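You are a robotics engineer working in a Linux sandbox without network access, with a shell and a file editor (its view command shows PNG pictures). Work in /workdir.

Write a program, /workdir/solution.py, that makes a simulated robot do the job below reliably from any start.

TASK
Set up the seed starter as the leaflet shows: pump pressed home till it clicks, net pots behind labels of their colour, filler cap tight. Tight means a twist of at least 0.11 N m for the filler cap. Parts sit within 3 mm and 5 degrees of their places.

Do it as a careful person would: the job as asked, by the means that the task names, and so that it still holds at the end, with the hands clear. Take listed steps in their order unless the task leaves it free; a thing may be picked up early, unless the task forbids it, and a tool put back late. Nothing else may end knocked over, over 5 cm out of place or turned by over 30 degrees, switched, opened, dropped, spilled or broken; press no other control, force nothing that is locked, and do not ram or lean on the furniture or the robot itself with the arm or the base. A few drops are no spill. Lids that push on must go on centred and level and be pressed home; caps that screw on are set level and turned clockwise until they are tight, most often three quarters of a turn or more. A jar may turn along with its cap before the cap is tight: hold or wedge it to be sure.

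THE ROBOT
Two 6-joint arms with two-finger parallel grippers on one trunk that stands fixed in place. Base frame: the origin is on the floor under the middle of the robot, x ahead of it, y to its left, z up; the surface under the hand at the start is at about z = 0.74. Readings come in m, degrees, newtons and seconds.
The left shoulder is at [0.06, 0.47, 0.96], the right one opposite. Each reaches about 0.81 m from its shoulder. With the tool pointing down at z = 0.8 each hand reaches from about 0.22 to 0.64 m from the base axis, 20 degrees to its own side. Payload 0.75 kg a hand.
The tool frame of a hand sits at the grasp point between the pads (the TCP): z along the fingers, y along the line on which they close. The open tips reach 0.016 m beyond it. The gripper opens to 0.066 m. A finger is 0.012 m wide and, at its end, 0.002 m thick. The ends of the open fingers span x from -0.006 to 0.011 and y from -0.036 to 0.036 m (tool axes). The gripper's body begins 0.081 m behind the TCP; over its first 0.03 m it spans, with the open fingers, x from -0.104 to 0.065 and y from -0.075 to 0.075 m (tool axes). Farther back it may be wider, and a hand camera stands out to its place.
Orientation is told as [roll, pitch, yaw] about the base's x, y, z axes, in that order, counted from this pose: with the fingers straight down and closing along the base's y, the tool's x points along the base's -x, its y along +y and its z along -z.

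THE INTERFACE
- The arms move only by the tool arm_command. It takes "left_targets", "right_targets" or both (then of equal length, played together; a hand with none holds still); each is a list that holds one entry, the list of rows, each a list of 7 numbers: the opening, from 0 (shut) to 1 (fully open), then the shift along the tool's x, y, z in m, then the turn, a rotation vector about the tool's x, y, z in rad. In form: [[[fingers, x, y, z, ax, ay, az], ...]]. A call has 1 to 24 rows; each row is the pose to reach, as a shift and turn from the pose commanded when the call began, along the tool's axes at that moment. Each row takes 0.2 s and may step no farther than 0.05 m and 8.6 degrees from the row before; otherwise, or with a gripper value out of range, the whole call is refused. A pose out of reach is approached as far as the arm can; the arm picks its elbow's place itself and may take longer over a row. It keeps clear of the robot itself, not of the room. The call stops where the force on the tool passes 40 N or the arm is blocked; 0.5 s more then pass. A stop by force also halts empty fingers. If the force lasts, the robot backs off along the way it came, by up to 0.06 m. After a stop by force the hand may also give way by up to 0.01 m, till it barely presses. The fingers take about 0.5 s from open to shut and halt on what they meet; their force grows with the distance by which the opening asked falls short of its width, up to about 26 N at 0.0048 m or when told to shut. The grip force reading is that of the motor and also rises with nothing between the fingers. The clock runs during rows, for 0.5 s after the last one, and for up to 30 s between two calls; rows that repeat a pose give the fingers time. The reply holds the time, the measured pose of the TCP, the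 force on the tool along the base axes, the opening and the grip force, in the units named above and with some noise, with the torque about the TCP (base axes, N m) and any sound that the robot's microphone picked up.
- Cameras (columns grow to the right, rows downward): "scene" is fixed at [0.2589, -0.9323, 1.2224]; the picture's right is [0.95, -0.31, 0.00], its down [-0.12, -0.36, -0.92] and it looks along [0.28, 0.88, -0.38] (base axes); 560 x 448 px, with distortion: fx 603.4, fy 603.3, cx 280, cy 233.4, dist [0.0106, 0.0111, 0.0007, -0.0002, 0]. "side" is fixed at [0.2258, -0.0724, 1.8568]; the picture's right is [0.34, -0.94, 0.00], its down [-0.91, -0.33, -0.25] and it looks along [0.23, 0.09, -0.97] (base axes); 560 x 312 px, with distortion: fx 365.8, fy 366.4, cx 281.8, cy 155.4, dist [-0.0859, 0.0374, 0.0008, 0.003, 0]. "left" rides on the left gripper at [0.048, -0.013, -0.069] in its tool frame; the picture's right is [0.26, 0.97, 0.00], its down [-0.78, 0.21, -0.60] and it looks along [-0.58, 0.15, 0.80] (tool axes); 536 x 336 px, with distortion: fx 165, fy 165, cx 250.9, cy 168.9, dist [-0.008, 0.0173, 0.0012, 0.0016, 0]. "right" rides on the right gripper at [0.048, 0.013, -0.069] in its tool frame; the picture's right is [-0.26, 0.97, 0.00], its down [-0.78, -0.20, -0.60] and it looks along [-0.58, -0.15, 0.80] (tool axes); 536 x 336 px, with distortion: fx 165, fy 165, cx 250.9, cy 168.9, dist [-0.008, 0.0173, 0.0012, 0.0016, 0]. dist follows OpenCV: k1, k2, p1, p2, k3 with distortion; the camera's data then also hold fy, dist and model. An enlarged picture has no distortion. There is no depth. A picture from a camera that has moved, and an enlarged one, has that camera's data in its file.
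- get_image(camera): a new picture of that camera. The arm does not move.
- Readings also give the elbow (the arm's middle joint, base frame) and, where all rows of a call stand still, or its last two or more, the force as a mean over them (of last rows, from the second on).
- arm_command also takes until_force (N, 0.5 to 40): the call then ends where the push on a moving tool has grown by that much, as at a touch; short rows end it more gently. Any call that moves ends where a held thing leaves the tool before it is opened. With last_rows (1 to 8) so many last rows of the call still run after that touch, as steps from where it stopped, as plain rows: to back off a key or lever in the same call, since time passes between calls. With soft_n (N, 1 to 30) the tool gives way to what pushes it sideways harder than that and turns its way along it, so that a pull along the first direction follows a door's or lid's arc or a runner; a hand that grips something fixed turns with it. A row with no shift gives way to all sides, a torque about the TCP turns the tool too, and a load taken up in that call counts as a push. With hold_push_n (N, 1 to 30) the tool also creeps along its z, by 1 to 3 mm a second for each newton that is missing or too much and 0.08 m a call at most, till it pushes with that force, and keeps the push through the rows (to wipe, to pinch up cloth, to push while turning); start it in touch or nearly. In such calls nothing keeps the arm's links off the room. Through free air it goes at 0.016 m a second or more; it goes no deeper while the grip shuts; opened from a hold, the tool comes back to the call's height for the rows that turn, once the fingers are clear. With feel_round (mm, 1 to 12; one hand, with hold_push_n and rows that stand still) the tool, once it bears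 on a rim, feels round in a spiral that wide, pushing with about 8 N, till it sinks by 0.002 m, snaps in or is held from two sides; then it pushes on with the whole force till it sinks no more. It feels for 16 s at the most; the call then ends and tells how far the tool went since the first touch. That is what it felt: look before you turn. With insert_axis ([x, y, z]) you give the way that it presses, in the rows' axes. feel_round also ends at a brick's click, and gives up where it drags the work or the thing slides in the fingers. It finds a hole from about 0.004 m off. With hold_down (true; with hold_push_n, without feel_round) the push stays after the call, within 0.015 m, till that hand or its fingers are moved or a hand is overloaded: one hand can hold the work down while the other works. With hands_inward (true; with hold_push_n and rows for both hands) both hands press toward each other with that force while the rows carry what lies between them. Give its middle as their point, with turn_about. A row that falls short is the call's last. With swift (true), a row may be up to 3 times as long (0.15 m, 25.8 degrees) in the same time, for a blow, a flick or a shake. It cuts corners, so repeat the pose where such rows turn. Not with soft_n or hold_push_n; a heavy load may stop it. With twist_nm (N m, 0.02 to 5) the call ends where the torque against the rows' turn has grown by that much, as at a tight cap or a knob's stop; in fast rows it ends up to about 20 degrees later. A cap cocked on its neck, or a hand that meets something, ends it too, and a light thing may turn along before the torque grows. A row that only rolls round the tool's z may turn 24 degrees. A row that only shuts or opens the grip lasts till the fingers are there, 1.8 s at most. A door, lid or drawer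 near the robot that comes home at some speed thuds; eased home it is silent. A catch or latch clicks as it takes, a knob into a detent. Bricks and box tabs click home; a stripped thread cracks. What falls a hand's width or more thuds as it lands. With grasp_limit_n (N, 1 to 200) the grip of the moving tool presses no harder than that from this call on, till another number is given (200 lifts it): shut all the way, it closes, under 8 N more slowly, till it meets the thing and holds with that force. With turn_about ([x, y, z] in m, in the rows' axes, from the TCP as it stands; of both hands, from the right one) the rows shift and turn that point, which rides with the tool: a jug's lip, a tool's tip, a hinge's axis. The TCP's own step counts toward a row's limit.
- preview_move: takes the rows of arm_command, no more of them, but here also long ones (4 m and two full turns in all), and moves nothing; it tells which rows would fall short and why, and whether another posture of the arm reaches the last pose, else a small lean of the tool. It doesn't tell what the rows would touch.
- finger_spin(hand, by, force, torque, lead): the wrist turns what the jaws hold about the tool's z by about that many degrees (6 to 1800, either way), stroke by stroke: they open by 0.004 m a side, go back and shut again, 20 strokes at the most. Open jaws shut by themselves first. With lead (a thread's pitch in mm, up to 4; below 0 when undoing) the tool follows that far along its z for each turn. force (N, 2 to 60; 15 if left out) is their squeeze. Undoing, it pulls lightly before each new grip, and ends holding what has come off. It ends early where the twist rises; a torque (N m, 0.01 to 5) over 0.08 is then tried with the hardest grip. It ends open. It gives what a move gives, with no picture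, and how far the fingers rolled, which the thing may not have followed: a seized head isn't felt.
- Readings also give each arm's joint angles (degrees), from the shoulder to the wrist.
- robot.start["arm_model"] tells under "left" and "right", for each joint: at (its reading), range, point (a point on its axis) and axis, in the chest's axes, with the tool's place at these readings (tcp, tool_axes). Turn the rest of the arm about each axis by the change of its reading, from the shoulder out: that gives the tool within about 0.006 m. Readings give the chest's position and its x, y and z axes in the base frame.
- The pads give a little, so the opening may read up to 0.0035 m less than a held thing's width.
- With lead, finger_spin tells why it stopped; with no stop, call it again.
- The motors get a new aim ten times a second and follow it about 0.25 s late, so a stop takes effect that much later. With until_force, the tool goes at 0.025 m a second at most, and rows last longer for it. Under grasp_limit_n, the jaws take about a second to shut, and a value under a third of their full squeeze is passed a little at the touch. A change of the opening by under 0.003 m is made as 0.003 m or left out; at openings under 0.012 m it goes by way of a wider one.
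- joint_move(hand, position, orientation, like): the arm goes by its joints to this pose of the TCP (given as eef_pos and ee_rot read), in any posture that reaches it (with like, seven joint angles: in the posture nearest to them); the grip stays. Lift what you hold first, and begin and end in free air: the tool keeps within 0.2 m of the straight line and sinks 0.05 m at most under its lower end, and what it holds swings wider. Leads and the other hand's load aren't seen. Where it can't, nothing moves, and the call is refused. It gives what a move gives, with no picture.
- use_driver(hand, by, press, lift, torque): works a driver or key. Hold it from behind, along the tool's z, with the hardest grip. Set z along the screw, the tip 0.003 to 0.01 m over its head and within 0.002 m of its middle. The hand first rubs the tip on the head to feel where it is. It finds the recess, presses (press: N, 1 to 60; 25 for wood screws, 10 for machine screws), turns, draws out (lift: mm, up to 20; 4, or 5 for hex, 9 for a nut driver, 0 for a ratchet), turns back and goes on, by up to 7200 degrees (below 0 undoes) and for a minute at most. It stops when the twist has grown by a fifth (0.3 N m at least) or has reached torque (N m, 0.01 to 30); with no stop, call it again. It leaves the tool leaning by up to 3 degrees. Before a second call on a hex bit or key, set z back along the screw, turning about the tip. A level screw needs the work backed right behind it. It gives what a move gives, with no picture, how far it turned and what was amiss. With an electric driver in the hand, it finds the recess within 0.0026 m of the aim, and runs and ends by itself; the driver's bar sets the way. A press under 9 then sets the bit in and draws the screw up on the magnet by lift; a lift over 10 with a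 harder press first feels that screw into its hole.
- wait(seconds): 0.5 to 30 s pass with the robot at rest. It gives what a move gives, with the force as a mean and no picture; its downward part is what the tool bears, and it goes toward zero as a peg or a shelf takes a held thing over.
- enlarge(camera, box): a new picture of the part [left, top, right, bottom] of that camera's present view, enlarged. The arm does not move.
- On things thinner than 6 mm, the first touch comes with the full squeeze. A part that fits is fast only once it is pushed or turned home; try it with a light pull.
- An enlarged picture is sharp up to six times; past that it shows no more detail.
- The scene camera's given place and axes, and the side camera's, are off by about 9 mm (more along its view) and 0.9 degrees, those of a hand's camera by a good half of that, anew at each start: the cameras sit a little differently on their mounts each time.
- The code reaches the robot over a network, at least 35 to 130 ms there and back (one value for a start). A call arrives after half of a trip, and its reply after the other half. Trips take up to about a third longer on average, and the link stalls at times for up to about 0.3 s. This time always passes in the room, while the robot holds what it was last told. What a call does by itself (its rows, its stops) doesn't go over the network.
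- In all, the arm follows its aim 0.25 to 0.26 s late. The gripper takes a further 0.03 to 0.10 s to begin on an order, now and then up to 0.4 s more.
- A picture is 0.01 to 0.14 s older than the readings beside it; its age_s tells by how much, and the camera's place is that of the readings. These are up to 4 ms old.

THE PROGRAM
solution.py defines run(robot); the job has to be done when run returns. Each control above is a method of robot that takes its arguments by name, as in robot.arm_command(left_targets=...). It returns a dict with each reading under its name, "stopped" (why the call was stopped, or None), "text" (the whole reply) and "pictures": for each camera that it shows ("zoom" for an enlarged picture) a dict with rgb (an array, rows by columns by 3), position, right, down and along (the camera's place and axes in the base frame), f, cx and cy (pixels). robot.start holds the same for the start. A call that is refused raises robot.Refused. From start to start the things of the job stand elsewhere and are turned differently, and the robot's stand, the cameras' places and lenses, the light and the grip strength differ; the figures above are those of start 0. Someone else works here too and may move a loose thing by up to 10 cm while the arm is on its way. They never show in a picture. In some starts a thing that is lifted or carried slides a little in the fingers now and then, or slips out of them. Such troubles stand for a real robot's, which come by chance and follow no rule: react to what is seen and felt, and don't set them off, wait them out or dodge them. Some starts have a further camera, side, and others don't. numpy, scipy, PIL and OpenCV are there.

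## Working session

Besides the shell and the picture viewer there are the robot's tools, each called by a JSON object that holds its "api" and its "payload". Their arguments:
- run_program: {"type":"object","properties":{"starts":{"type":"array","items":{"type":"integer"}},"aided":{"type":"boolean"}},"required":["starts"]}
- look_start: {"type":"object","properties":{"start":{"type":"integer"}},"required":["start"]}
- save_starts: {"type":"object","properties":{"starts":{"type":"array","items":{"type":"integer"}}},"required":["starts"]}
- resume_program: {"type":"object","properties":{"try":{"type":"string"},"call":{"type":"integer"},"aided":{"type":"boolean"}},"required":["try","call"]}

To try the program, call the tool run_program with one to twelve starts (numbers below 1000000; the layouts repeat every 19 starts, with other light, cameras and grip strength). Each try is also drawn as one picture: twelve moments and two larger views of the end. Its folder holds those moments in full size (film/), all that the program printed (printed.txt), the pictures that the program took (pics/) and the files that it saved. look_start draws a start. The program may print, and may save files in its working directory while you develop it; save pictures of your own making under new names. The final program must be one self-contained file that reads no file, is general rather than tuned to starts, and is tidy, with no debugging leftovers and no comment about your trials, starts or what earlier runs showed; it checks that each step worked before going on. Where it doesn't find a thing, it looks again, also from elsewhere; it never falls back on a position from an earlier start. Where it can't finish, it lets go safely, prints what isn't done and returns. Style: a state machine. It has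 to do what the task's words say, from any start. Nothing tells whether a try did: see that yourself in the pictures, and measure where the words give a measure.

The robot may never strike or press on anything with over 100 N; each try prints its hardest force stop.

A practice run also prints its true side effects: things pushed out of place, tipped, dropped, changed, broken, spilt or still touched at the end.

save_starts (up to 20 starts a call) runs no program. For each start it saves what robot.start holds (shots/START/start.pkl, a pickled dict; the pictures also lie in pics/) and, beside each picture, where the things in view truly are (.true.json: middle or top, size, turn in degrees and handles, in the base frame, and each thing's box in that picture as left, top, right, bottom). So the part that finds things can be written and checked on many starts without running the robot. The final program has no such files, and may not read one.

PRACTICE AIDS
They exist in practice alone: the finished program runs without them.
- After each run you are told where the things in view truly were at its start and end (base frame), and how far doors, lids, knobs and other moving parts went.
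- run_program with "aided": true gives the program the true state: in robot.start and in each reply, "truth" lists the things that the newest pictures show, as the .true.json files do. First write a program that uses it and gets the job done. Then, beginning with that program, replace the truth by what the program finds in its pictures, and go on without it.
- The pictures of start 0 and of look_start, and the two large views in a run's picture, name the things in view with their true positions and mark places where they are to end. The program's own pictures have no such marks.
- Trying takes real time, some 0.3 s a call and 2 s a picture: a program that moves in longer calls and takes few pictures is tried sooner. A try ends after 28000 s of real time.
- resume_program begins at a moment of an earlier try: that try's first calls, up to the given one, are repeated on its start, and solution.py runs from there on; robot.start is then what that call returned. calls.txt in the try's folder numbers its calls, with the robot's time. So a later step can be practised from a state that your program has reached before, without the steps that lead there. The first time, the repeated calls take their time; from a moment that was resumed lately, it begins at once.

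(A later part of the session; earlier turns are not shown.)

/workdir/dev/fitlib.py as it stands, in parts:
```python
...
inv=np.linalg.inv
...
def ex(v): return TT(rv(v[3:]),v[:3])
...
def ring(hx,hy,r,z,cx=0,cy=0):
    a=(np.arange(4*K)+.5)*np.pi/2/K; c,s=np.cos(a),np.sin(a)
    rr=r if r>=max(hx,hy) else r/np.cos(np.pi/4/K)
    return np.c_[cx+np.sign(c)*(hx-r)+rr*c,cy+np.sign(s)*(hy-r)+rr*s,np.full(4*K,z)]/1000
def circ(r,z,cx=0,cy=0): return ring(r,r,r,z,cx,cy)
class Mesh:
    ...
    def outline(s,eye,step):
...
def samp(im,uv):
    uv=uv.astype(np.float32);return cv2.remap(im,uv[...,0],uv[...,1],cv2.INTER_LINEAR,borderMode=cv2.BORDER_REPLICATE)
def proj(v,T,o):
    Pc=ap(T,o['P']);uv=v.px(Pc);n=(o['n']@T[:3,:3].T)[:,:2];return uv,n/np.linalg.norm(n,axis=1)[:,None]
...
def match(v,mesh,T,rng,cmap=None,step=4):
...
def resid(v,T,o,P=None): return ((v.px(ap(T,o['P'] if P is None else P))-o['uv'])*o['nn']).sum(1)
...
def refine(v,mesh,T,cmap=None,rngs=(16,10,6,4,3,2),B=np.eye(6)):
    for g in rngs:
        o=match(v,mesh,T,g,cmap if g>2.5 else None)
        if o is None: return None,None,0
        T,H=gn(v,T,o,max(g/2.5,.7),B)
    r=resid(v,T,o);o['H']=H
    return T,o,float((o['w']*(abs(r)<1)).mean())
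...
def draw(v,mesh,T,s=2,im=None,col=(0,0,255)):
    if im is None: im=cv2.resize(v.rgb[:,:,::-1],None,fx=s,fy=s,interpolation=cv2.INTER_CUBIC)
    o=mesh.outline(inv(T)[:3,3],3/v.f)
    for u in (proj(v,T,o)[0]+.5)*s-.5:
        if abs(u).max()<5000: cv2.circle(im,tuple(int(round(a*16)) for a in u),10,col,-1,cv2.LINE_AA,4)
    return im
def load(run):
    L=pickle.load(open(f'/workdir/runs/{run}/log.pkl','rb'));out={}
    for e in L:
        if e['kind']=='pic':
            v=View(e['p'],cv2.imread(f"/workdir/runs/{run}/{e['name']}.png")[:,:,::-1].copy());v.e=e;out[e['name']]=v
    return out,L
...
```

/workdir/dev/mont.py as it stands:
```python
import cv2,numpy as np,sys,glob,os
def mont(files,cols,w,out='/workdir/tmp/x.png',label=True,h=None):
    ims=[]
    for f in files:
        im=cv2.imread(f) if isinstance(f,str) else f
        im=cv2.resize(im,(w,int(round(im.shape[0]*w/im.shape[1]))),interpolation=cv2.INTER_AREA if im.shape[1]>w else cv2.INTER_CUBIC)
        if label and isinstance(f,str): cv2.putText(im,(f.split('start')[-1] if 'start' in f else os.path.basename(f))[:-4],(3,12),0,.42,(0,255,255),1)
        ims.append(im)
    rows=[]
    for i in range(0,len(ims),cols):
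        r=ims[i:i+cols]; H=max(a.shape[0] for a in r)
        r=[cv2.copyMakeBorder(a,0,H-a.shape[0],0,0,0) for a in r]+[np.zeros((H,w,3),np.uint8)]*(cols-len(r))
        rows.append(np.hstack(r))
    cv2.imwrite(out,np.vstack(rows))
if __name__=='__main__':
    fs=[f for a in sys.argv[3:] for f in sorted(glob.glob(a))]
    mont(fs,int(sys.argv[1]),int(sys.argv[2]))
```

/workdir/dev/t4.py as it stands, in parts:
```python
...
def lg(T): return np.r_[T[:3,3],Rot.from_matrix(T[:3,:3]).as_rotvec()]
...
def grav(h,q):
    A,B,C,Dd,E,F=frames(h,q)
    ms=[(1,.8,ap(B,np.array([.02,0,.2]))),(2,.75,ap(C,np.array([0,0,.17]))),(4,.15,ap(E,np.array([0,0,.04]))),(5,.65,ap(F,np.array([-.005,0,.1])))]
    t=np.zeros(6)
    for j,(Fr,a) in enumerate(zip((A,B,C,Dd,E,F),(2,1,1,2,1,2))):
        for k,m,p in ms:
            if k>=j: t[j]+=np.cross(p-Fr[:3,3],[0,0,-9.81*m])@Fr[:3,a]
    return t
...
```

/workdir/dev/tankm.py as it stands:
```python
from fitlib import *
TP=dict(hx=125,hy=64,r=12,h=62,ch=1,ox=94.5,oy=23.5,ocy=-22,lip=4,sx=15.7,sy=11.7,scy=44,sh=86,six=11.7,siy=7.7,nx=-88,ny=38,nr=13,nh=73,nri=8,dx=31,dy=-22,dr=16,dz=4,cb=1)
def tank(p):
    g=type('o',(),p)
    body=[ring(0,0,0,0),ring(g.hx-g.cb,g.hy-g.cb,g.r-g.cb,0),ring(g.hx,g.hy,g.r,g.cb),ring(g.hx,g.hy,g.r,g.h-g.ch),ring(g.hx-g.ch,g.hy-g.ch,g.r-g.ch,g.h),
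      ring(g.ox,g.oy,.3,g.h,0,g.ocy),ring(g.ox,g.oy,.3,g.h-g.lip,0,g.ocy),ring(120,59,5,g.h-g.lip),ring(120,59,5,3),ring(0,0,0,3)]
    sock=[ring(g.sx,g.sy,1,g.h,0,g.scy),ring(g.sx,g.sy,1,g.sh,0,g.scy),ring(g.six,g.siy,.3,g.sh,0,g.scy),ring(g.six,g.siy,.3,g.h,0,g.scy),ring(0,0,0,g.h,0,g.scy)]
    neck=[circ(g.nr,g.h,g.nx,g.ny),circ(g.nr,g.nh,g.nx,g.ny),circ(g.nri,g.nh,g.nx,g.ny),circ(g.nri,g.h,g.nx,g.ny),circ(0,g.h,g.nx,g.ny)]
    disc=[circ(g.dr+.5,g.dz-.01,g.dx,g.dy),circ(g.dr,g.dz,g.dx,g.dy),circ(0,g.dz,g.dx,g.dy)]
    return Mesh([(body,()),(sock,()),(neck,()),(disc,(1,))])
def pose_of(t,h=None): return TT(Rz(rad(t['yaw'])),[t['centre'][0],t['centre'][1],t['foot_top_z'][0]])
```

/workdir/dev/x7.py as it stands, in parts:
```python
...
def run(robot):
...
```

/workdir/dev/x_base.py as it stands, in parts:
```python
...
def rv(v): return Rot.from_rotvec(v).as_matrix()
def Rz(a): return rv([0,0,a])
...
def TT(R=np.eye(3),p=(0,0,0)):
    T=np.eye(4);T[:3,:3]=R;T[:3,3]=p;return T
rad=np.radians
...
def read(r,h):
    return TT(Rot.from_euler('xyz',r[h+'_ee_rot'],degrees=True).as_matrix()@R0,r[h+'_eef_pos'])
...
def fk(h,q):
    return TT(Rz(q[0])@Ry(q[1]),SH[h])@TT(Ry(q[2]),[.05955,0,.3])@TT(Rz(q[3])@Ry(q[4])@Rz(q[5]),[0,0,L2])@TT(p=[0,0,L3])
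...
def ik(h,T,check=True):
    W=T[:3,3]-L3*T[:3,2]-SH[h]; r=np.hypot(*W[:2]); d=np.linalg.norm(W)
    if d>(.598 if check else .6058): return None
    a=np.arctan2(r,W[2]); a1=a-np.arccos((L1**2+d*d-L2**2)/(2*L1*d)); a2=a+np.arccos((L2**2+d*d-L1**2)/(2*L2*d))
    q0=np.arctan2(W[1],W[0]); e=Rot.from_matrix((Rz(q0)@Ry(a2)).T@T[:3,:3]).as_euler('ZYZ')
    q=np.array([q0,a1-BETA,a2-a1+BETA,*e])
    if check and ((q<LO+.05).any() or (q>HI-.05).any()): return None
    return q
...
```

View /workdir/tmp/x.png

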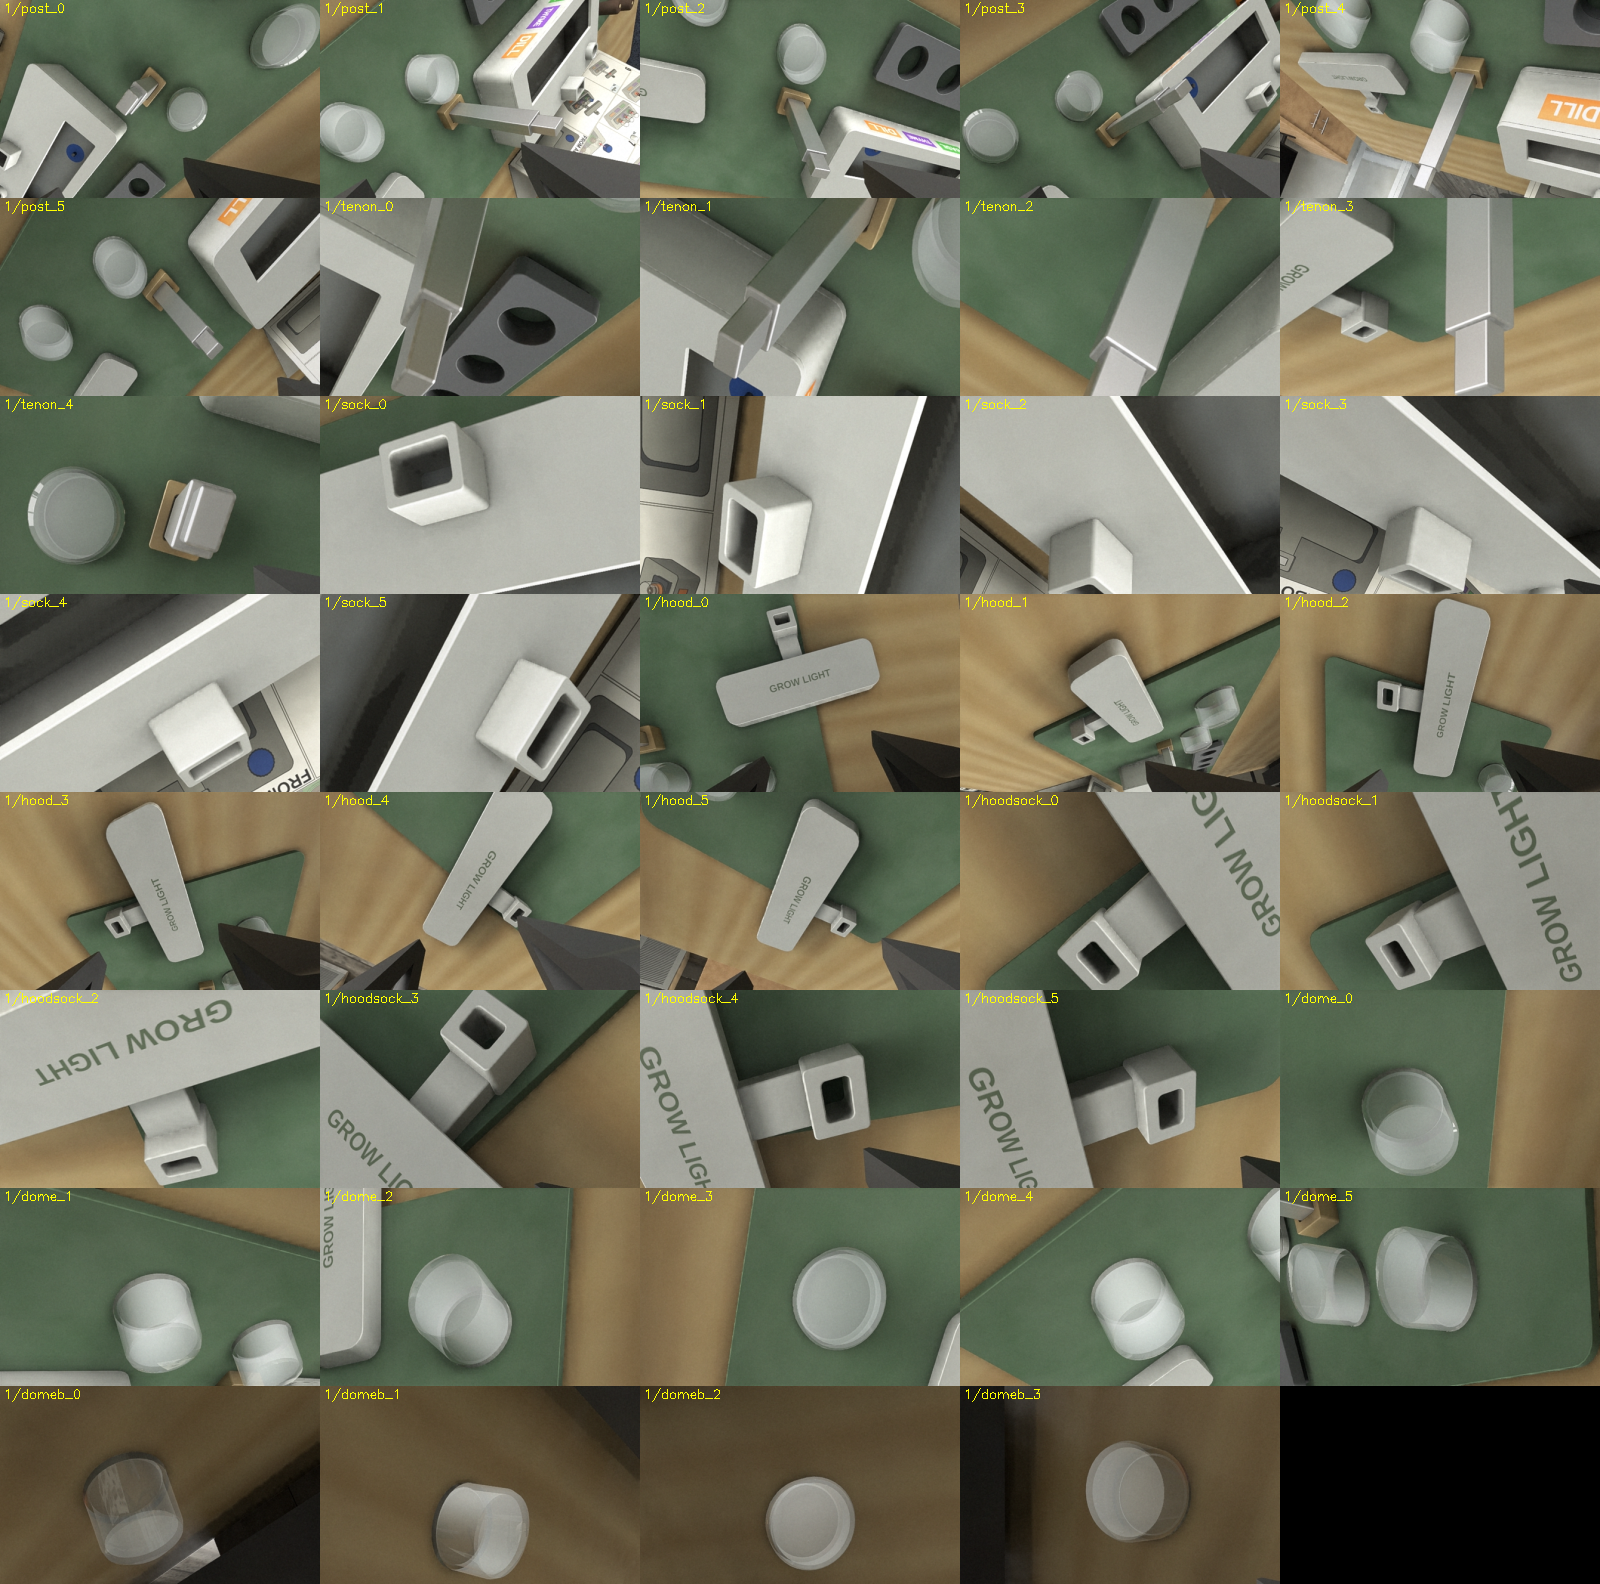

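```bash
cd /workdir/dev; export OMP_NUM_THREADS=1 OPENBLAS_NUM_THREADS=1
cat > cal_old.py <<'EOF'
from t4 import *
out={}
for run in('006_start1','006_start7','006_start16'):
    for h in('left','right'):
        d=[e for e in D if e['run']==run and e['h']==h]
        Mn=TT(rv([-.5440,-.4184,1.2636] if h=='left' else [-.4486,-.5823,1.7578]),[.04776,-.01265 if h=='left' else .01265,-.06942])
        for e in d: e['qq']=ik(h,e['tcp'],False)
        def model(x,e): return inv(fk(h,e['qq']+x[:6])@Mn@ex(x[6:12]))@e['W']@ex(np.r_[x[12:14],0,0,0,x[14]])
        sp=np.r_[[.05]*6,[.005]*3,[.01]*3,.0005,.0005,.005]
        f=lambda x:np.concatenate([lg(inv(e['T'])@model(x,e))/np.r_[[.0005]*3,[.003]*3] for e in d]+[x/sp])
        x=least_squares(f,np.zeros(15),loss='soft_l1').x
        out[run.split('start')[1],h]=(x[:6],Mn@ex(x[6:12])); print(run,h,np.degrees(x[:6]),x[6:9]*1000,np.degrees(x[9:12]))
pickle.dump(out,open('/workdir/tmp/cal.pkl','wb'))
EOF
python3 cal_old.py
cat > shape.py <<'EOF'
from fitlib import *
import mont
np.set_printoptions(precision=2,suppress=True,linewidth=170)
CAL=pickle.load(open('/workdir/tmp/cal.pkl','rb'))
def views(run,pre):
    V,L=load(run);out=[]
    for n,v in V.items():
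        if n.split('_')[0] in pre:
            h=v.e['cam'];off,M=CAL[run.split('start')[1],h];v.W=fk(h,ik(h,read(v.e['r'],h),False)+off)@M;v.name=n;out.append(v)
    return out
def wbundle(build,P,free,vs,W,B=np.eye(6),rngs=(14,10,7,5,4,3,2,2,2)):
    C=[np.zeros(6) for v in vs];n=len(vs);nb=len(B);nf=len(free);sp=np.r_[[.0006]*3,[.003]*3];P0=dict(P)
    for it,g in enumerate(rngs):
        M=build(P);dV=[(build({**P,k:P[k]+.05}).V-M.V)/.05 for k in free];N=nf+nb+6*n;A=np.zeros((N,N));b=np.zeros(N);sc=[]
        for i,v in enumerate(vs):
            T=inv(v.W@ex(C[i]))@W;o=match(v,M,T,g,step=3)
            if o is None: continue
            r=resid(v,T,o);sig=max(g/2.5,.6);w=o['w']/(1+(r/sig)**2)**2/sig**2*.3;J=np.zeros((len(r),N))
            for k,d in enumerate(dV): J[:,k]=(resid(v,T,o,o['P']+.01*(d[o['ia']]*(1-o['t'][:,None])+d[o['ib']]*o['t'][:,None]))-r)/.01
            for k,e in enumerate(B): J[:,nf+k]=(resid(v,T@ex(e*1e-5),o)-r)/1e-5
            for k,e in enumerate(np.eye(6)): J[:,nf+nb+6*i+k]=(resid(v,ex(-e*1e-5)@T,o)-r)/1e-5
            A+=J.T@(J*w[:,None]);b+=J.T@(w*r);sc.append((o['w']*(abs(r)<1)).mean())
        pr=np.r_[[(100 if it<2 else .3)]*nf,[1e3]*nb,np.tile(1/sp**2,n)];A+=np.diag(pr);b+=pr*np.r_[np.zeros(nf+nb),np.concatenate(C)]
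        d=-np.linalg.solve(A,b);P={**P,**{k:P[k]+e for k,e in zip(free,d)}};W=W@ex(d[nf:nf+nb]@B);C=[c+e for c,e in zip(C,d[nf+nb:].reshape(-1,6))]
    print(np.array(sc),W[:3,3]*1000,Rot.from_matrix(W[:3,:3]).as_euler('xyz',degrees=True),'\n  ',' '.join(f'{k}={P[k]:.2f}({e:.2f})' for k,e in zip(free,np.sqrt(np.diag(inv(A))))))
    M=build(P);return P,W,[draw(v,M,inv(v.W@ex(c))@W) for v,c in zip(vs,C)]
def lathe(pts,marks=()): return Mesh([([circ(r,z) for r,z in pts],marks)])
def O(p): return type('o',(),p)
XYZ=np.eye(6)[:3];XYZW=np.eye(6)[[0,1,2,5]];XY=np.eye(6)[:2]
def pump(p):
    g=O(p);return lathe([(0,0),(g.r,0),(g.r,g.h-g.c),(g.r-g.c,g.h),(g.p,g.h),(g.p,g.H-g.d),(g.p-g.d,g.H),(0,g.H)])
def cap(p):
    g=O(p);return lathe([(0,0),(g.r,0),(g.r,g.h-g.c),(g.r-g.c,g.h),(0,g.h)])
def pot(p):
    g=O(p);return lathe([(0,0),(g.a,0),(g.b,g.h),(g.r,g.h),(g.r,g.H-g.c),(g.r-g.c,g.H),(g.i,g.H),(g.j,3),(0,3)])
def cone(p):
    g=O(p);return Mesh([([circ(r,z) for r,z in[(0,0),(g.a,0),(g.r,g.H-g.c),(g.r-g.c,g.H),(g.s,g.H),(0,g.H)]],(4,))])
def dome(p):
    g=O(p);return lathe([(0,0),(g.r,0),(g.R,g.H-g.c),(g.R-g.d,g.H),(0,g.H)])
def post(p):
    g=O(p);return Mesh([([ring(0,0,0,0),ring(g.x,g.y,g.r,0),ring(g.x,g.y,g.r,g.h),ring(g.u,g.v,g.r,g.h),ring(g.u,g.v,g.r,g.H),ring(0,0,0,g.H)],())])
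def deck(p):
    g=O(p);L=[([ring(0,0,0,0),ring(g.u,g.v,1,0),ring(g.u,g.v,1,g.h),ring(g.x,g.y,g.r,g.h),ring(g.x,g.y,g.r,g.H),ring(0,0,0,g.H)],())]
    for k in(-1,0,1): L.append(([circ(g.o+.5,g.H+.01,k*g.p),circ(g.o,g.H+.02,k*g.p),circ(0,g.H+.03,k*g.p)],(1,)))
    return Mesh(L)
def hood(p):
    g=O(p);return Mesh([([ring(0,0,0,g.z0,0,g.cy),ring(g.x,g.y,g.r,g.z0,0,g.cy),ring(g.x,g.y,g.r,g.z1,0,g.cy),ring(0,0,0,g.z1,0,g.cy)],()),
      ([ring(g.u,g.v,.8,g.s0),ring(g.a,g.b,1.5,g.s0),ring(g.a,g.b,1.5,g.s1),ring(g.u,g.v,.8,g.s1),ring(g.u,g.v,.8,g.s0)],()),
      ([ring(0,0,0,g.a0,0,-27),ring(g.w,17,.3,g.a0,0,-27),ring(g.w,17,.3,g.a1,0,-27),ring(0,0,0,g.a1,0,-27)],())])
if __name__=='__main__':
    ims=[]
    def go(b,P,free,vs,W,B):
        print(b.__name__,end=' ');P,W,im=wbundle(b,P,free.split(),vs,W,B);ims.extend(im[1:4]);return P
    go(pump,dict(r=15,h=20,c=2.5,p=6,H=47,d=1),'r h c p H',views('010_start1',['pump']),TT(p=[.434,.229,.748]),XYZ)
    go(cap,dict(r=16.8,h=16,c=1),'r h',views('010_start1',['cap']),TT(p=[.435,.319,.748]),XYZ)
    go(pot,dict(a=14,b=16.5,h=34,r=20,H=44,c=1,i=15,j=12),'a b h r H i',views('010_start1',['pot']),TT(p=[.510,.384,.748]),XYZ)
    go(cone,dict(a=11,r=13.5,H=48,c=1.5,s=3),'a r H s c',views('011_start1',['cone']),TT(p=[.635,.326,.748]),XYZ)
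    go(cone,dict(a=11,r=13.5,H=48,c=1.5,s=3),'a r H s c',views('011_start16',['coneb']),TT(p=[.451,.464,.74]),XYZ)
    go(dome,dict(r=24,R=24,H=38,c=3,d=3),'r R H c d',views('012_start1',['dome']),TT(p=[.447,-.242,.748]),XYZ)
    go(dome,dict(r=24,R=24,H=38,c=3,d=3),'r R H c d',views('012_start1',['domeb']),TT(p=[.257,.025,.74]),XYZ)
    go(post,dict(x=11,y=7,r=1,h=120,u=7.5,v=5,H=142),'x y h u v H',views('012_start1',['post','tenon']),TT(Rz(rad(-90)),[.523,-.126,.748]),np.eye(6)[[0,1,3,4,5]])
    go(deck,dict(u=94,v=23,h=9,x=100,y=28.5,r=6,H=17,o=17,p=62),'h x y r H o p',views('011_start1',['deck']),TT(Rz(rad(-90)),[.439,.054,.748]),XYZW[[0,1,3]])
    go(hood,dict(z0=0,z1=16,cy=-66,x=95,y=27,r=12,u=8,v=5.4,a=14,b=12,s0=1,s1=23,a0=4,a1=16,w=10),'z0 z1 cy x y r u v a b s0 s1 a0 a1 w',views('012_start1',['hood','hoodsock']),TT(Rz(rad(-85)),[.577+.0405,-.321+.0035,.748]),XYZW[[0,1,3]])
    mont.mont(ims,5,360)
EOF
python3 shape.py
```

```text
006_start1 left [ 0.9   0.02 -0.43 -2.3   2.14 -3.75] [ 0.27 -2.45  5.04] [ 0.02 -0.15 -0.24]
006_start1 right [-0.61  0.11 -0.36  3.01 -2.54 -1.37] [ 0.98 -3.71 -7.7 ] [0.29 0.12 0.01]
006_start7 left [ 0.97 -0.25  0.3  -2.79 -2.    2.8 ] [ 2.39  2.64 -6.9 ] [0.2  0.29 0.29]
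006_start7 right [-0.45 -0.07  0.33  1.29 -0.78  0.78] [ 1.85  3.24 16.82] [-0.47  0.14  0.12]
006_start16 left [-0.86  0.25 -0.17  1.92 -2.51 -0.98] [-3.34 -7.25 -1.76] [-0.33  0.48  0.3 ]
006_start16 right [-0.52  0.02 -0.12  1.35  0.5  -1.62] [-1.67  0.42 -0.9 ] [ 0.14  0.06 -0.  ]
pump [0.88 0.12 0.13 0.11 0.86 0.79] [432.19 228.22 748.48] [0. 0. 0.] 
   r=14.98(0.07) h=19.72(1.30) c=2.78(1.30) p=6.55(0.04) H=46.88(0.25)
cap [0.17 0.59 0.58 0.25 0.05 0.41] [432.22 318.23 748.23] [0. 0. 0.] 
   r=16.77(0.07) h=16.92(0.18)
pot [0.18 0.16 0.94 0.16 0.87 0.19] [508.71 383.66 748.03] [0. 0. 0.] 
   a=14.22(0.10) b=16.94(0.17) h=31.91(0.20) r=20.12(0.07) H=44.21(0.20) i=15.96(0.08)
cone [0.59 0.26 0.87 0.77 0.15] [631.58 326.91 749.41] [0. 0. 0.] 
   a=10.73(0.09) r=13.38(0.07) H=48.16(0.32) s=3.10(0.06) c=1.84(0.15)
cone [0.08 0.12 0.06 0.05 0.06] [450.63 463.43 740.39] [0. 0. 0.] 
   a=11.40(0.24) r=13.38(0.17) H=47.49(0.59) s=3.29(0.18) c=1.46(0.57)
dome [0.06 0.29 0.09 0.18 0.17 0.08] [ 448.23 -241.57  749.44] [0. 0. 0.] 
   r=24.39(0.24) R=23.78(0.20) H=36.79(0.91) c=2.50(0.82) d=2.87(1.13)
dome [0.07 0.08 0.18 0.18] [256.46  25.45 739.97] [0. 0. 0.] 
   r=24.37(0.22) R=23.74(0.24) H=37.45(0.98) c=2.86(1.02) d=3.00(1.31)
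post [0.36 0.13 0.31 0.28 0.49 0.18 0.04 0.13 0.28 0.32 0.47] [ 523.89 -124.56  748.  ] [  0.58   0.14 -89.92] 
   x=11.97(0.10) y=6.22(0.07) h=119.28(0.40) u=7.65(0.08) v=4.90(0.04) H=141.40(0.31)
deck [0.98 0.92 1.   0.96 0.84 0.99] [435.87  53.18 748.  ] [  0.     0.   -89.61] 
   h=6.65(0.26) x=99.53(0.14) y=28.53(0.06) r=6.65(0.41) H=16.60(0.22) o=17.38(0.04) p=63.69(0.10)
hood [0.14 0.17 0.12 0.19 0.14 0.16 0.19 0.12 0.11 0.14 0.12 0.1 ] [ 618.54 -317.65  748.  ] [  0.     0.   -87.76] 
   z0=0.49(0.83) z1=16.58(0.62) cy=-65.49(0.27) x=94.38(0.35) y=26.00(0.23) r=10.97(0.95) u=8.62(0.12) v=5.07(0.15) a=14.44(0.08) b=12.32(0.11) s0=1.33(0.48) s1=22.40(0.45) a0=2.30(0.67) a1=17.39(0.66) w=9.02(0.27)
```

View /workdir/tmp/x.png

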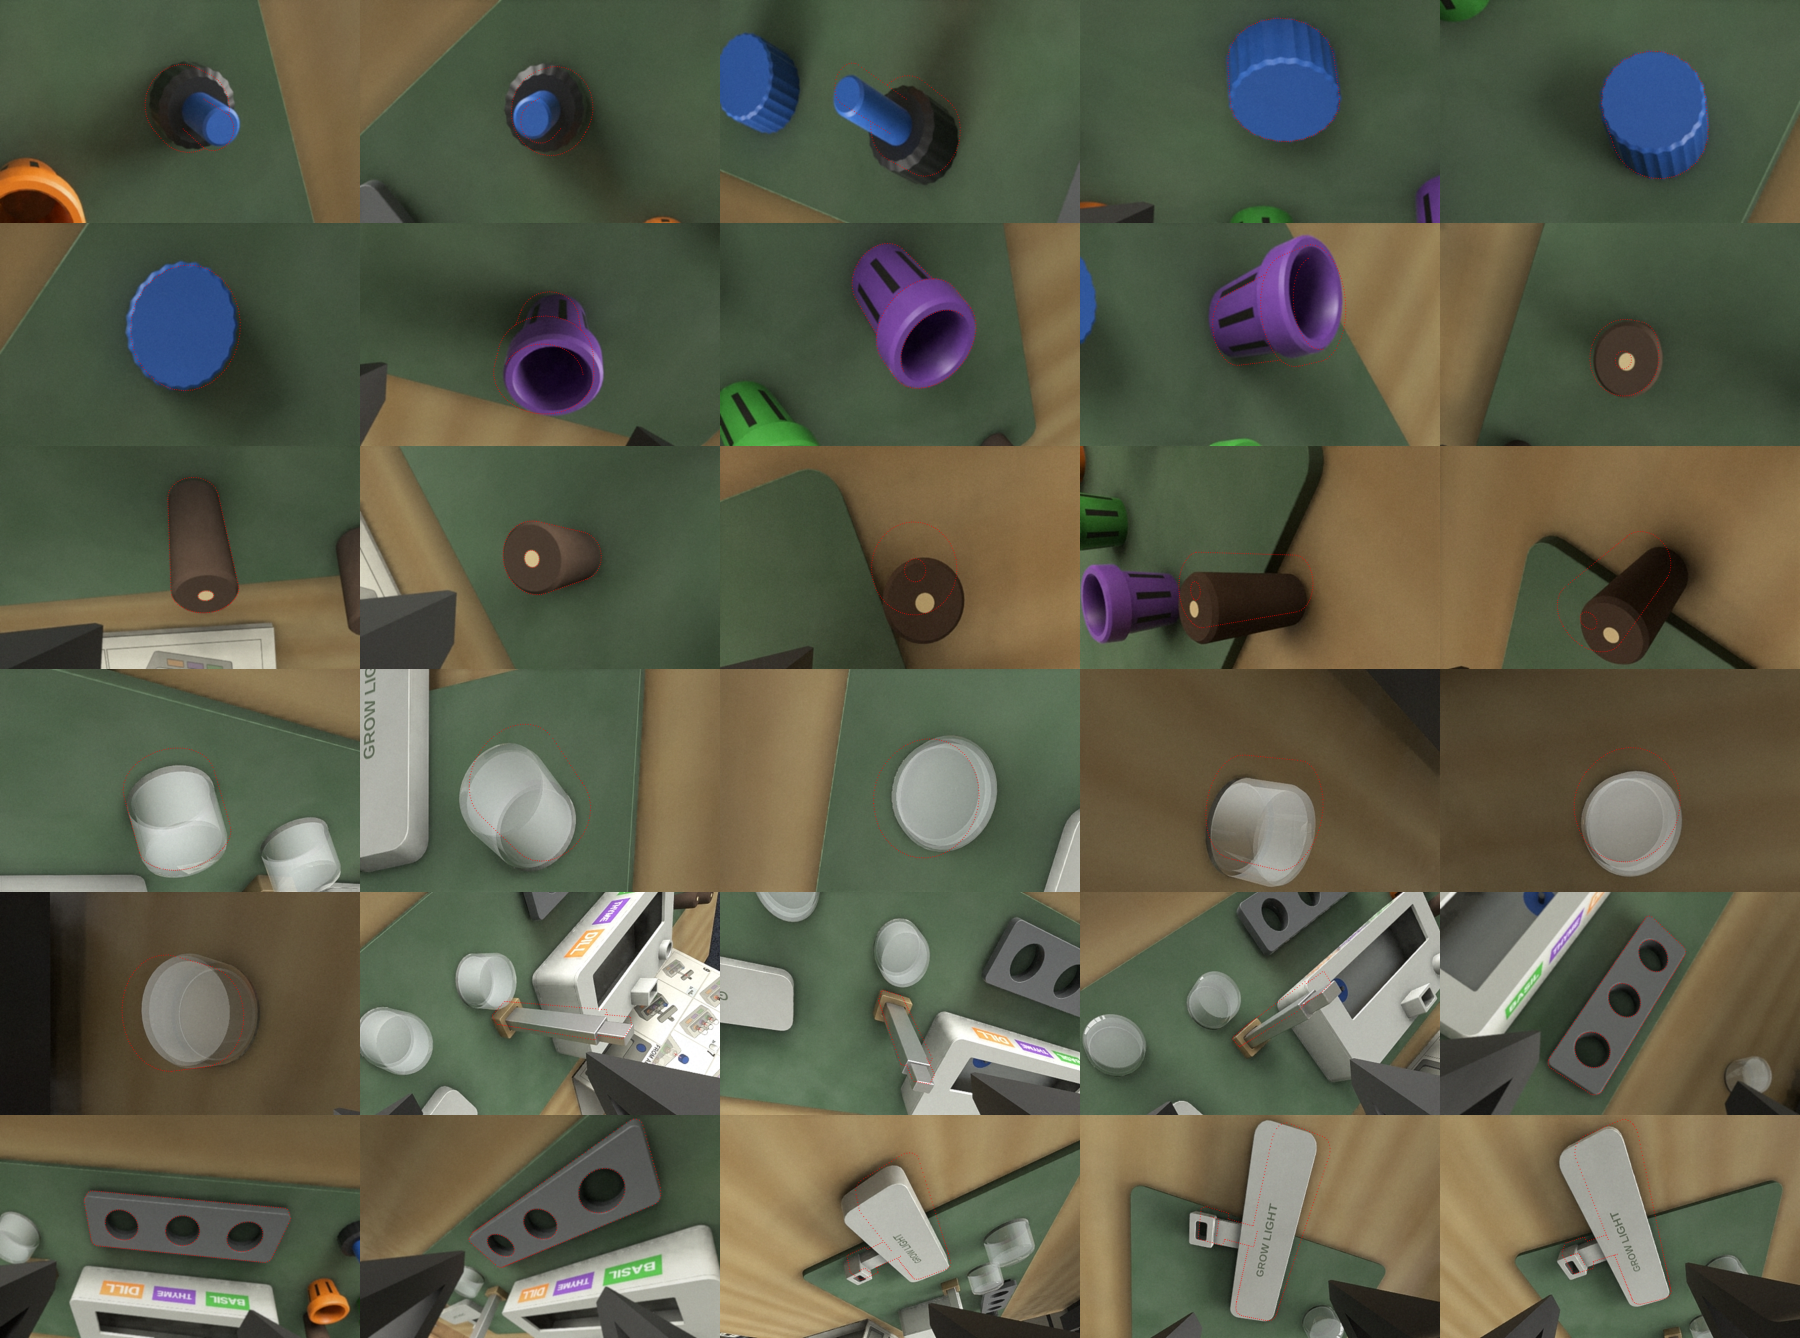

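```bash
cd /workdir/dev; export OMP_NUM_THREADS=1 OPENBLAS_NUM_THREADS=1; cat > t10.py <<'EOF'
from shape import *
from t4 import grav,lg
def wide(v,M,T,R=90,st=3):
    o=M.outline(inv(T)[:3,3],6/v.f);uv,n=proj(v,T,o);b=cv2.GaussianBlur(v.im,(0,0),2.)
    gx,gy=cv2.Sobel(b,5,1,0)/8,cv2.Sobel(b,5,0,1)/8
    a=(gx*gx-gy*gy).sum(2);c=2*(gx*gy).sum(2);m=(gx*gx+gy*gy).sum(2)+1.5;g=np.dstack([a/m,c/m])
    n2=np.c_[n[:,0]**2-n[:,1]**2,2*n[:,0]*n[:,1]];a=np.arange(-R,R+1,st);S=np.array(np.meshgrid(a,a)).reshape(2,-1).T;c0=uv.mean(0);out=[]
    for sc in(.9,.95,1,1.05,1.1):
        u2=(uv-c0)*sc+c0;s=(samp(g,u2[None]+S[:,None])*n2).sum(2).mean(1);k=s.argmax()
        Pm=ap(T,o['P']).mean(0);z=Pm[2]/sc;P2=np.r_[(Pm[:2]/Pm[2]+S[k]/v.f)*z,z];out.append(TT(p=P2-Pm)@T)
    return out
jobs=[(pump,dict(r=15,h=20,c=2.5,p=6.5,H=47,d=1),'010_start1',['pump'],TT(p=[.434,.229,.748]),XYZ),
(cap,dict(r=16.8,h=16.5,c=1),'010_start1',['cap'],TT(p=[.435,.319,.748]),XYZ),
(pot,dict(a=14.2,b=17,h=32,r=20,H=44,c=1,i=16,j=12),'010_start1',['pot'],TT(p=[.510,.384,.748]),XYZ),
(cone,dict(a=10.8,r=13.4,H=48,c=1.8,s=3),'011_start1',['cone'],TT(p=[.635,.326,.748]),XYZ),
(deck,dict(u=94,v=23,h=7,x=99.6,y=28.5,r=6.6,H=16.6,o=17.4,p=63.8),'011_start1',['deck'],TT(Rz(rad(-90)),[.439,.054,.748]),np.eye(6)),
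(dome,dict(r=24,R=24,H=38,c=3,d=3),'012_start1',['dome'],TT(p=[.447,-.242,.748]),XYZ),
(dome,dict(r=24,R=24,H=38,c=3,d=3),'012_start1',['domeb'],TT(p=[.257,.025,.74]),XYZ),
(hood,dict(z0=0,z1=16,cy=-66,x=95,y=27,r=12,u=8,v=5.4,a=14,b=12,s0=1,s1=23,a0=4,a1=16,w=10),'012_start1',['hood'],TT(Rz(rad(-85)),[.577+.0405,-.321+.0035,.748]),np.eye(6)),
(cone,dict(a=10.8,r=13.4,H=48,c=1.8,s=3),'011_start16',['coneb'],TT(p=[.451,.464,.74]),XYZ)]
out=[];ims=[]
for b,P,run,pre,W,B in jobs:
    M=b(P)
    for v in views(run,pre):
        T0=inv(v.W)@W;best=max((refine(v,M,T,None,(8,5,3,2,2),B) for T in wide(v,M,T0)),key=lambda t:t[2]);T=best[0]
        h=v.e['cam'];q=ik(h,read(v.e['r'],h),False)
        print(run,h,v.name.ljust(8),'%.2f'%best[2],'err world',((v.W@T)[:3,3]-W[:3,3]).round(4)*1000,'q',np.degrees(q).round(),'g',grav(h,q)[1:])
        out.append(dict(run=run,h=h,name=v.name,T=T,q=q,W=W,full=len(B)==6,sc=best[2]));ims.append(draw(v,M,T))
pickle.dump(out,open('/workdir/tmp/t10.pkl','wb'));mont.mont(ims,8,220)
EOF
python3 t10.py
```

```text
010_start1 left pump_0   0.86 err world [-2.5 -0.9 -0.1] q [ -45.    9.  125.   54.   23. -118.] g [ 4.99  2.94 -0.18  0.07 -0.01]
010_start1 left pump_1   0.73 err world [-3.4 -1.2  0.2] q [-30.  39.  64.  -4.  88. -79.] g [ 8.06  3.4   0.02 -0.12  0.01]
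010_start1 left pump_2   0.59 err world [-3.  -1.   1.7] q [-28.  27.  72.  -4.  86.  29.] g [ 7.28  3.51  0.07 -0.04 -0.  ]
010_start1 left pump_3   0.77 err world [-4.4  0.1 -1. ] q [-64.  50.  50.  34. 100. 119.] g [ 8.68  3.32 -0.35 -0.23 -0.02]
010_start1 left pump_4   0.76 err world [-2.3 -0.8  1.1] q [ -7.  21.  99. -33.  66. 125.] g [ 6.27  3.11  0.32 -0.12  0.  ]
010_start1 left pump_5   0.78 err world [-2.5 -1.1  1.4] q [-25.  29.  81.  -9.  72. 139.] g [ 7.23  3.34  0.12 -0.06  0.  ]
010_start1 left cap_0    0.65 err world [-4.5 -1.5  0.3] q [ -16.   59.   33.   -6.  114. -113.] g [ 9.09  3.29  0.04 -0.31  0.01]
010_start1 left cap_1    0.71 err world [-4.9 -0.7  2.3] q [-44.  -4. 140.  56.  35. -67.] g [ 3.4   2.77 -0.23 -0.05  0.01]
010_start1 left cap_2    0.68 err world [-3.   0.5  1.7] q [ 17.  -4. 141. -51.  50. -42.] g [ 3.18  2.5   0.26 -0.18 -0.01]
010_start1 left cap_3    0.66 err world [-4.7 -1.3  3.2] q [-31.  20.  89.   7.  74.  36.] g [ 6.48  3.42 -0.06 -0.    0.  ]
010_start1 left cap_4    0.64 err world [-4.2 -1.9  2.4] q [-40.  39.  65.  22. 100. 116.] g [ 7.91  3.19 -0.22 -0.29 -0.02]
010_start1 left cap_5    0.62 err world [-2.9 -0.4  1.5] q [ -0.  21. 110. -39.  58. 133.] g [ 5.85  2.68  0.3  -0.19  0.  ]
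010_start1 left pot_0    1.00 err world [-4.4 -0.5  1.8] q [  -6.    7.  104.   -9.   62. -130.] g [ 5.25  3.44  0.07  0.07 -0.  ]
010_start1 left pot_1    0.71 err world [-4.7 -0.2  0.2] q [ -21.   32.   85.   20.   65. -113.] g [ 7.37  3.2  -0.21 -0.05 -0.  ]
010_start1 left pot_2    0.88 err world [-3.  -0.5  1. ] q [-43.  -1. 132.  65.  47. -45.] g [ 3.93  2.99 -0.35 -0.17  0.02]
010_start1 left pot_3    0.87 err world [-5.   0.5 -0.3] q [-51.  39.  79.  43.  87.   5.] g [ 7.68  3.01 -0.41 -0.28  0.02]
010_start1 left pot_4    0.80 err world [-1.9  0.   2.5] q [ 21.  -3. 138. -68.  37.  82.] g [ 3.59  2.82  0.28 -0.15 -0.01]
010_start1 left pot_5    0.58 err world [-4.6 -1.4  0.4] q [ -4.  47.  44.  -9. 104. 115.] g [ 8.63  3.4   0.13 -0.2  -0.01]
011_start1 left cone_0   0.72 err world [-4.2  0.9  1.4] q [ -36.   29.   87.   46.   52. -114.] g [ 7.39  3.47 -0.38  0.02 -0.01]
011_start1 left cone_1   0.75 err world [-4.6  0.7  1.1] q [ -15.   40.   61.    6.   67. -112.] g [ 8.41  3.68 -0.1   0.13 -0.01]
011_start1 left cone_2   0.86 err world [-3.   1.2  1.7] q [-25.  21. 104.  48.  31. -41.] g [ 6.54  3.32 -0.22  0.14  0.01]
011_start1 left cone_3   0.77 err world [-3.6  0.9  1. ] q [ -3.  32.  76. -22.  63. -36.] g [ 7.73  3.54  0.2   0.1  -0.01]
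011_start1 left cone_4   0.72 err world [-3.7 -0.2  1.5] q [  1.  46.  59. -32.  71. 116.] g [ 8.69  3.53  0.36 -0.01  0.01]
011_start1 left deck_0   0.99 err world [-3.9 -0.8 -0.2] q [ -53.   47.   49.   10.   80. -119.] g [ 8.83  3.62 -0.14  0.03 -0.  ]
011_start1 left deck_1   0.91 err world [-2.7 -0.4  1.3] q [ -23.   12.  108.  -51.   48. -101.] g [ 5.66  3.36  0.34 -0.01  0.  ]
011_start1 left deck_2   1.00 err world [-3.8 -0.9 -0.5] q [-64.  21.  81.  17.  63. -52.] g [ 6.95  3.73 -0.2   0.19 -0.  ]
011_start1 left deck_3   0.96 err world [-2.3 -0.7 -0.1] q [-41.  20. 102. -23.  35.  33.] g [ 6.46  3.38  0.14  0.26 -0.  ]
011_start1 left deck_4   0.84 err world [-2.1  0.2  1. ] q [-16.  37.  77. -43.  80.  91.] g [ 7.74  3.19  0.44 -0.2  -0.01]
011_start1 left deck_5   0.98 err world [-4.  -0.9 -1. ] q [-51.  54.  38.   1.  90. 131.] g [ 9.13  3.56  0.01 -0.04 -0.  ]
012_start1 right dome_0   0.69 err world [  7.9  14.4 -14.4] q [ 15.  30.  79.  16.  92. -98.] g [ 7.12  3.17 -0.22 -0.25  0.01]
012_start1 right dome_1   0.61 err world [17.5  9.6 -6.8] q [ 18. -11. 146.  67.  22. -81.] g [ 2.81  2.92 -0.17 -0.    0.  ]
012_start1 right dome_2   0.63 err world [12.9  0.7 -7.9] q [ 64.  48.  63. -35. 102. -34.] g [ 8.32  3.06  0.36 -0.33 -0.01]
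012_start1 right dome_3   0.80 err world [10.4  4.3 -8.7] q [24. 15. 96.  4. 72. 85.] g [ 5.93  3.34 -0.01 -0.03 -0.  ]
012_start1 right dome_4   0.68 err world [15.2  3.7 -6. ] q [ 47.   1. 133. -57.  25. 108.] g [4.11 2.95 0.19 0.04 0.01]
012_start1 right dome_5   0.55 err world [11.6  6.  -3.5] q [ -7.  -2. 143.  62.  45. 121.] g [ 3.24  2.34 -0.27 -0.25 -0.02]
012_start1 right domeb_0  0.64 err world [ -3.8  12.7 -10.3] q [  48.   57.   53.   41.   92. -104.] g [ 8.9   3.2  -0.45 -0.26  0.01]
012_start1 right domeb_1  0.57 err world [ 7.9 10.5 -8. ] q [ 39.  22. 110.  54.  53. -35.] g [ 6.11  2.81 -0.33 -0.17  0.02]
012_start1 right domeb_2  0.97 err world [ 8.1  3.1 -9.1] q [60. 41. 65.  7. 82. 53.] g [ 8.21  3.41 -0.06 -0.07 -0.  ]
012_start1 right domeb_3  0.60 err world [  3.4   2.2 -11.1] q [ 51.  51.  52.  23.  91. 114.] g [ 8.78  3.35 -0.24 -0.17 -0.01]
012_start1 right hood_0   0.67 err world [9.6 6.2 0.6] q [  33.   13.  116.  -47.   40. -117.] g [ 5.42  2.97  0.24 -0.02  0.01]
012_start1 right hood_1   0.78 err world [ 9.5 -0.1  5. ] q [ -18.   37.   80.   46.   76. -110.] g [ 7.67  3.16 -0.45 -0.21  0.  ]
012_start1 right hood_2   0.75 err world [ 7.6  6.7 -5.3] q [  20.   44.   48.   -8.   95. -101.] g [ 8.57  3.51  0.06 -0.09  0.  ]
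012_start1 right hood_3   0.82 err world [8.6 5.4 0.9] q [  9.  32.  72.   6.  76. -81.] g [ 7.67  3.48 -0.1  -0.01  0.  ]
012_start1 right hood_4   0.80 err world [8.4 5.4 0.3] q [16. 41. 63. -3. 81. 53.] g [ 8.28  3.47  0.06 -0.03 -0.  ]
012_start1 right hood_5   0.82 err world [9.7 9.2 3.7] q [ 36.  48.  44. -26.  97.  79.] g [ 8.76  3.51  0.33 -0.09 -0.01]
011_start16 left coneb_0  0.85 err world [ 9.3 -1.  -0.8] q [-32.  23. 107.  41.  76. -19.] g [ 5.94  2.61 -0.34 -0.31  0.02]
011_start16 left coneb_1  0.91 err world [ 9.1 -1.  -0.6] q [-6. 35. 87.  7. 75. 24.] g [ 7.25  2.9  -0.06 -0.18 -0.  ]
011_start16 left coneb_2  0.90 err world [ 9. -1. -2.] q [ 39.  32. 109. -53.  82.  60.] g [ 6.19  2.02  0.35 -0.49 -0.03]
011_start16 left coneb_3  0.89 err world [ 8.6 -1.7 -1.7] q [ 13.  38.  75. -18.  94.  97.] g [ 7.62  3.01  0.23 -0.32 -0.01]
011_start16 left coneb_4  0.85 err world [ 8.7 -0.5 -0.9] q [-20.  38.  79.  22.  86. 131.] g [ 7.55  2.97 -0.22 -0.28 -0.02]
```

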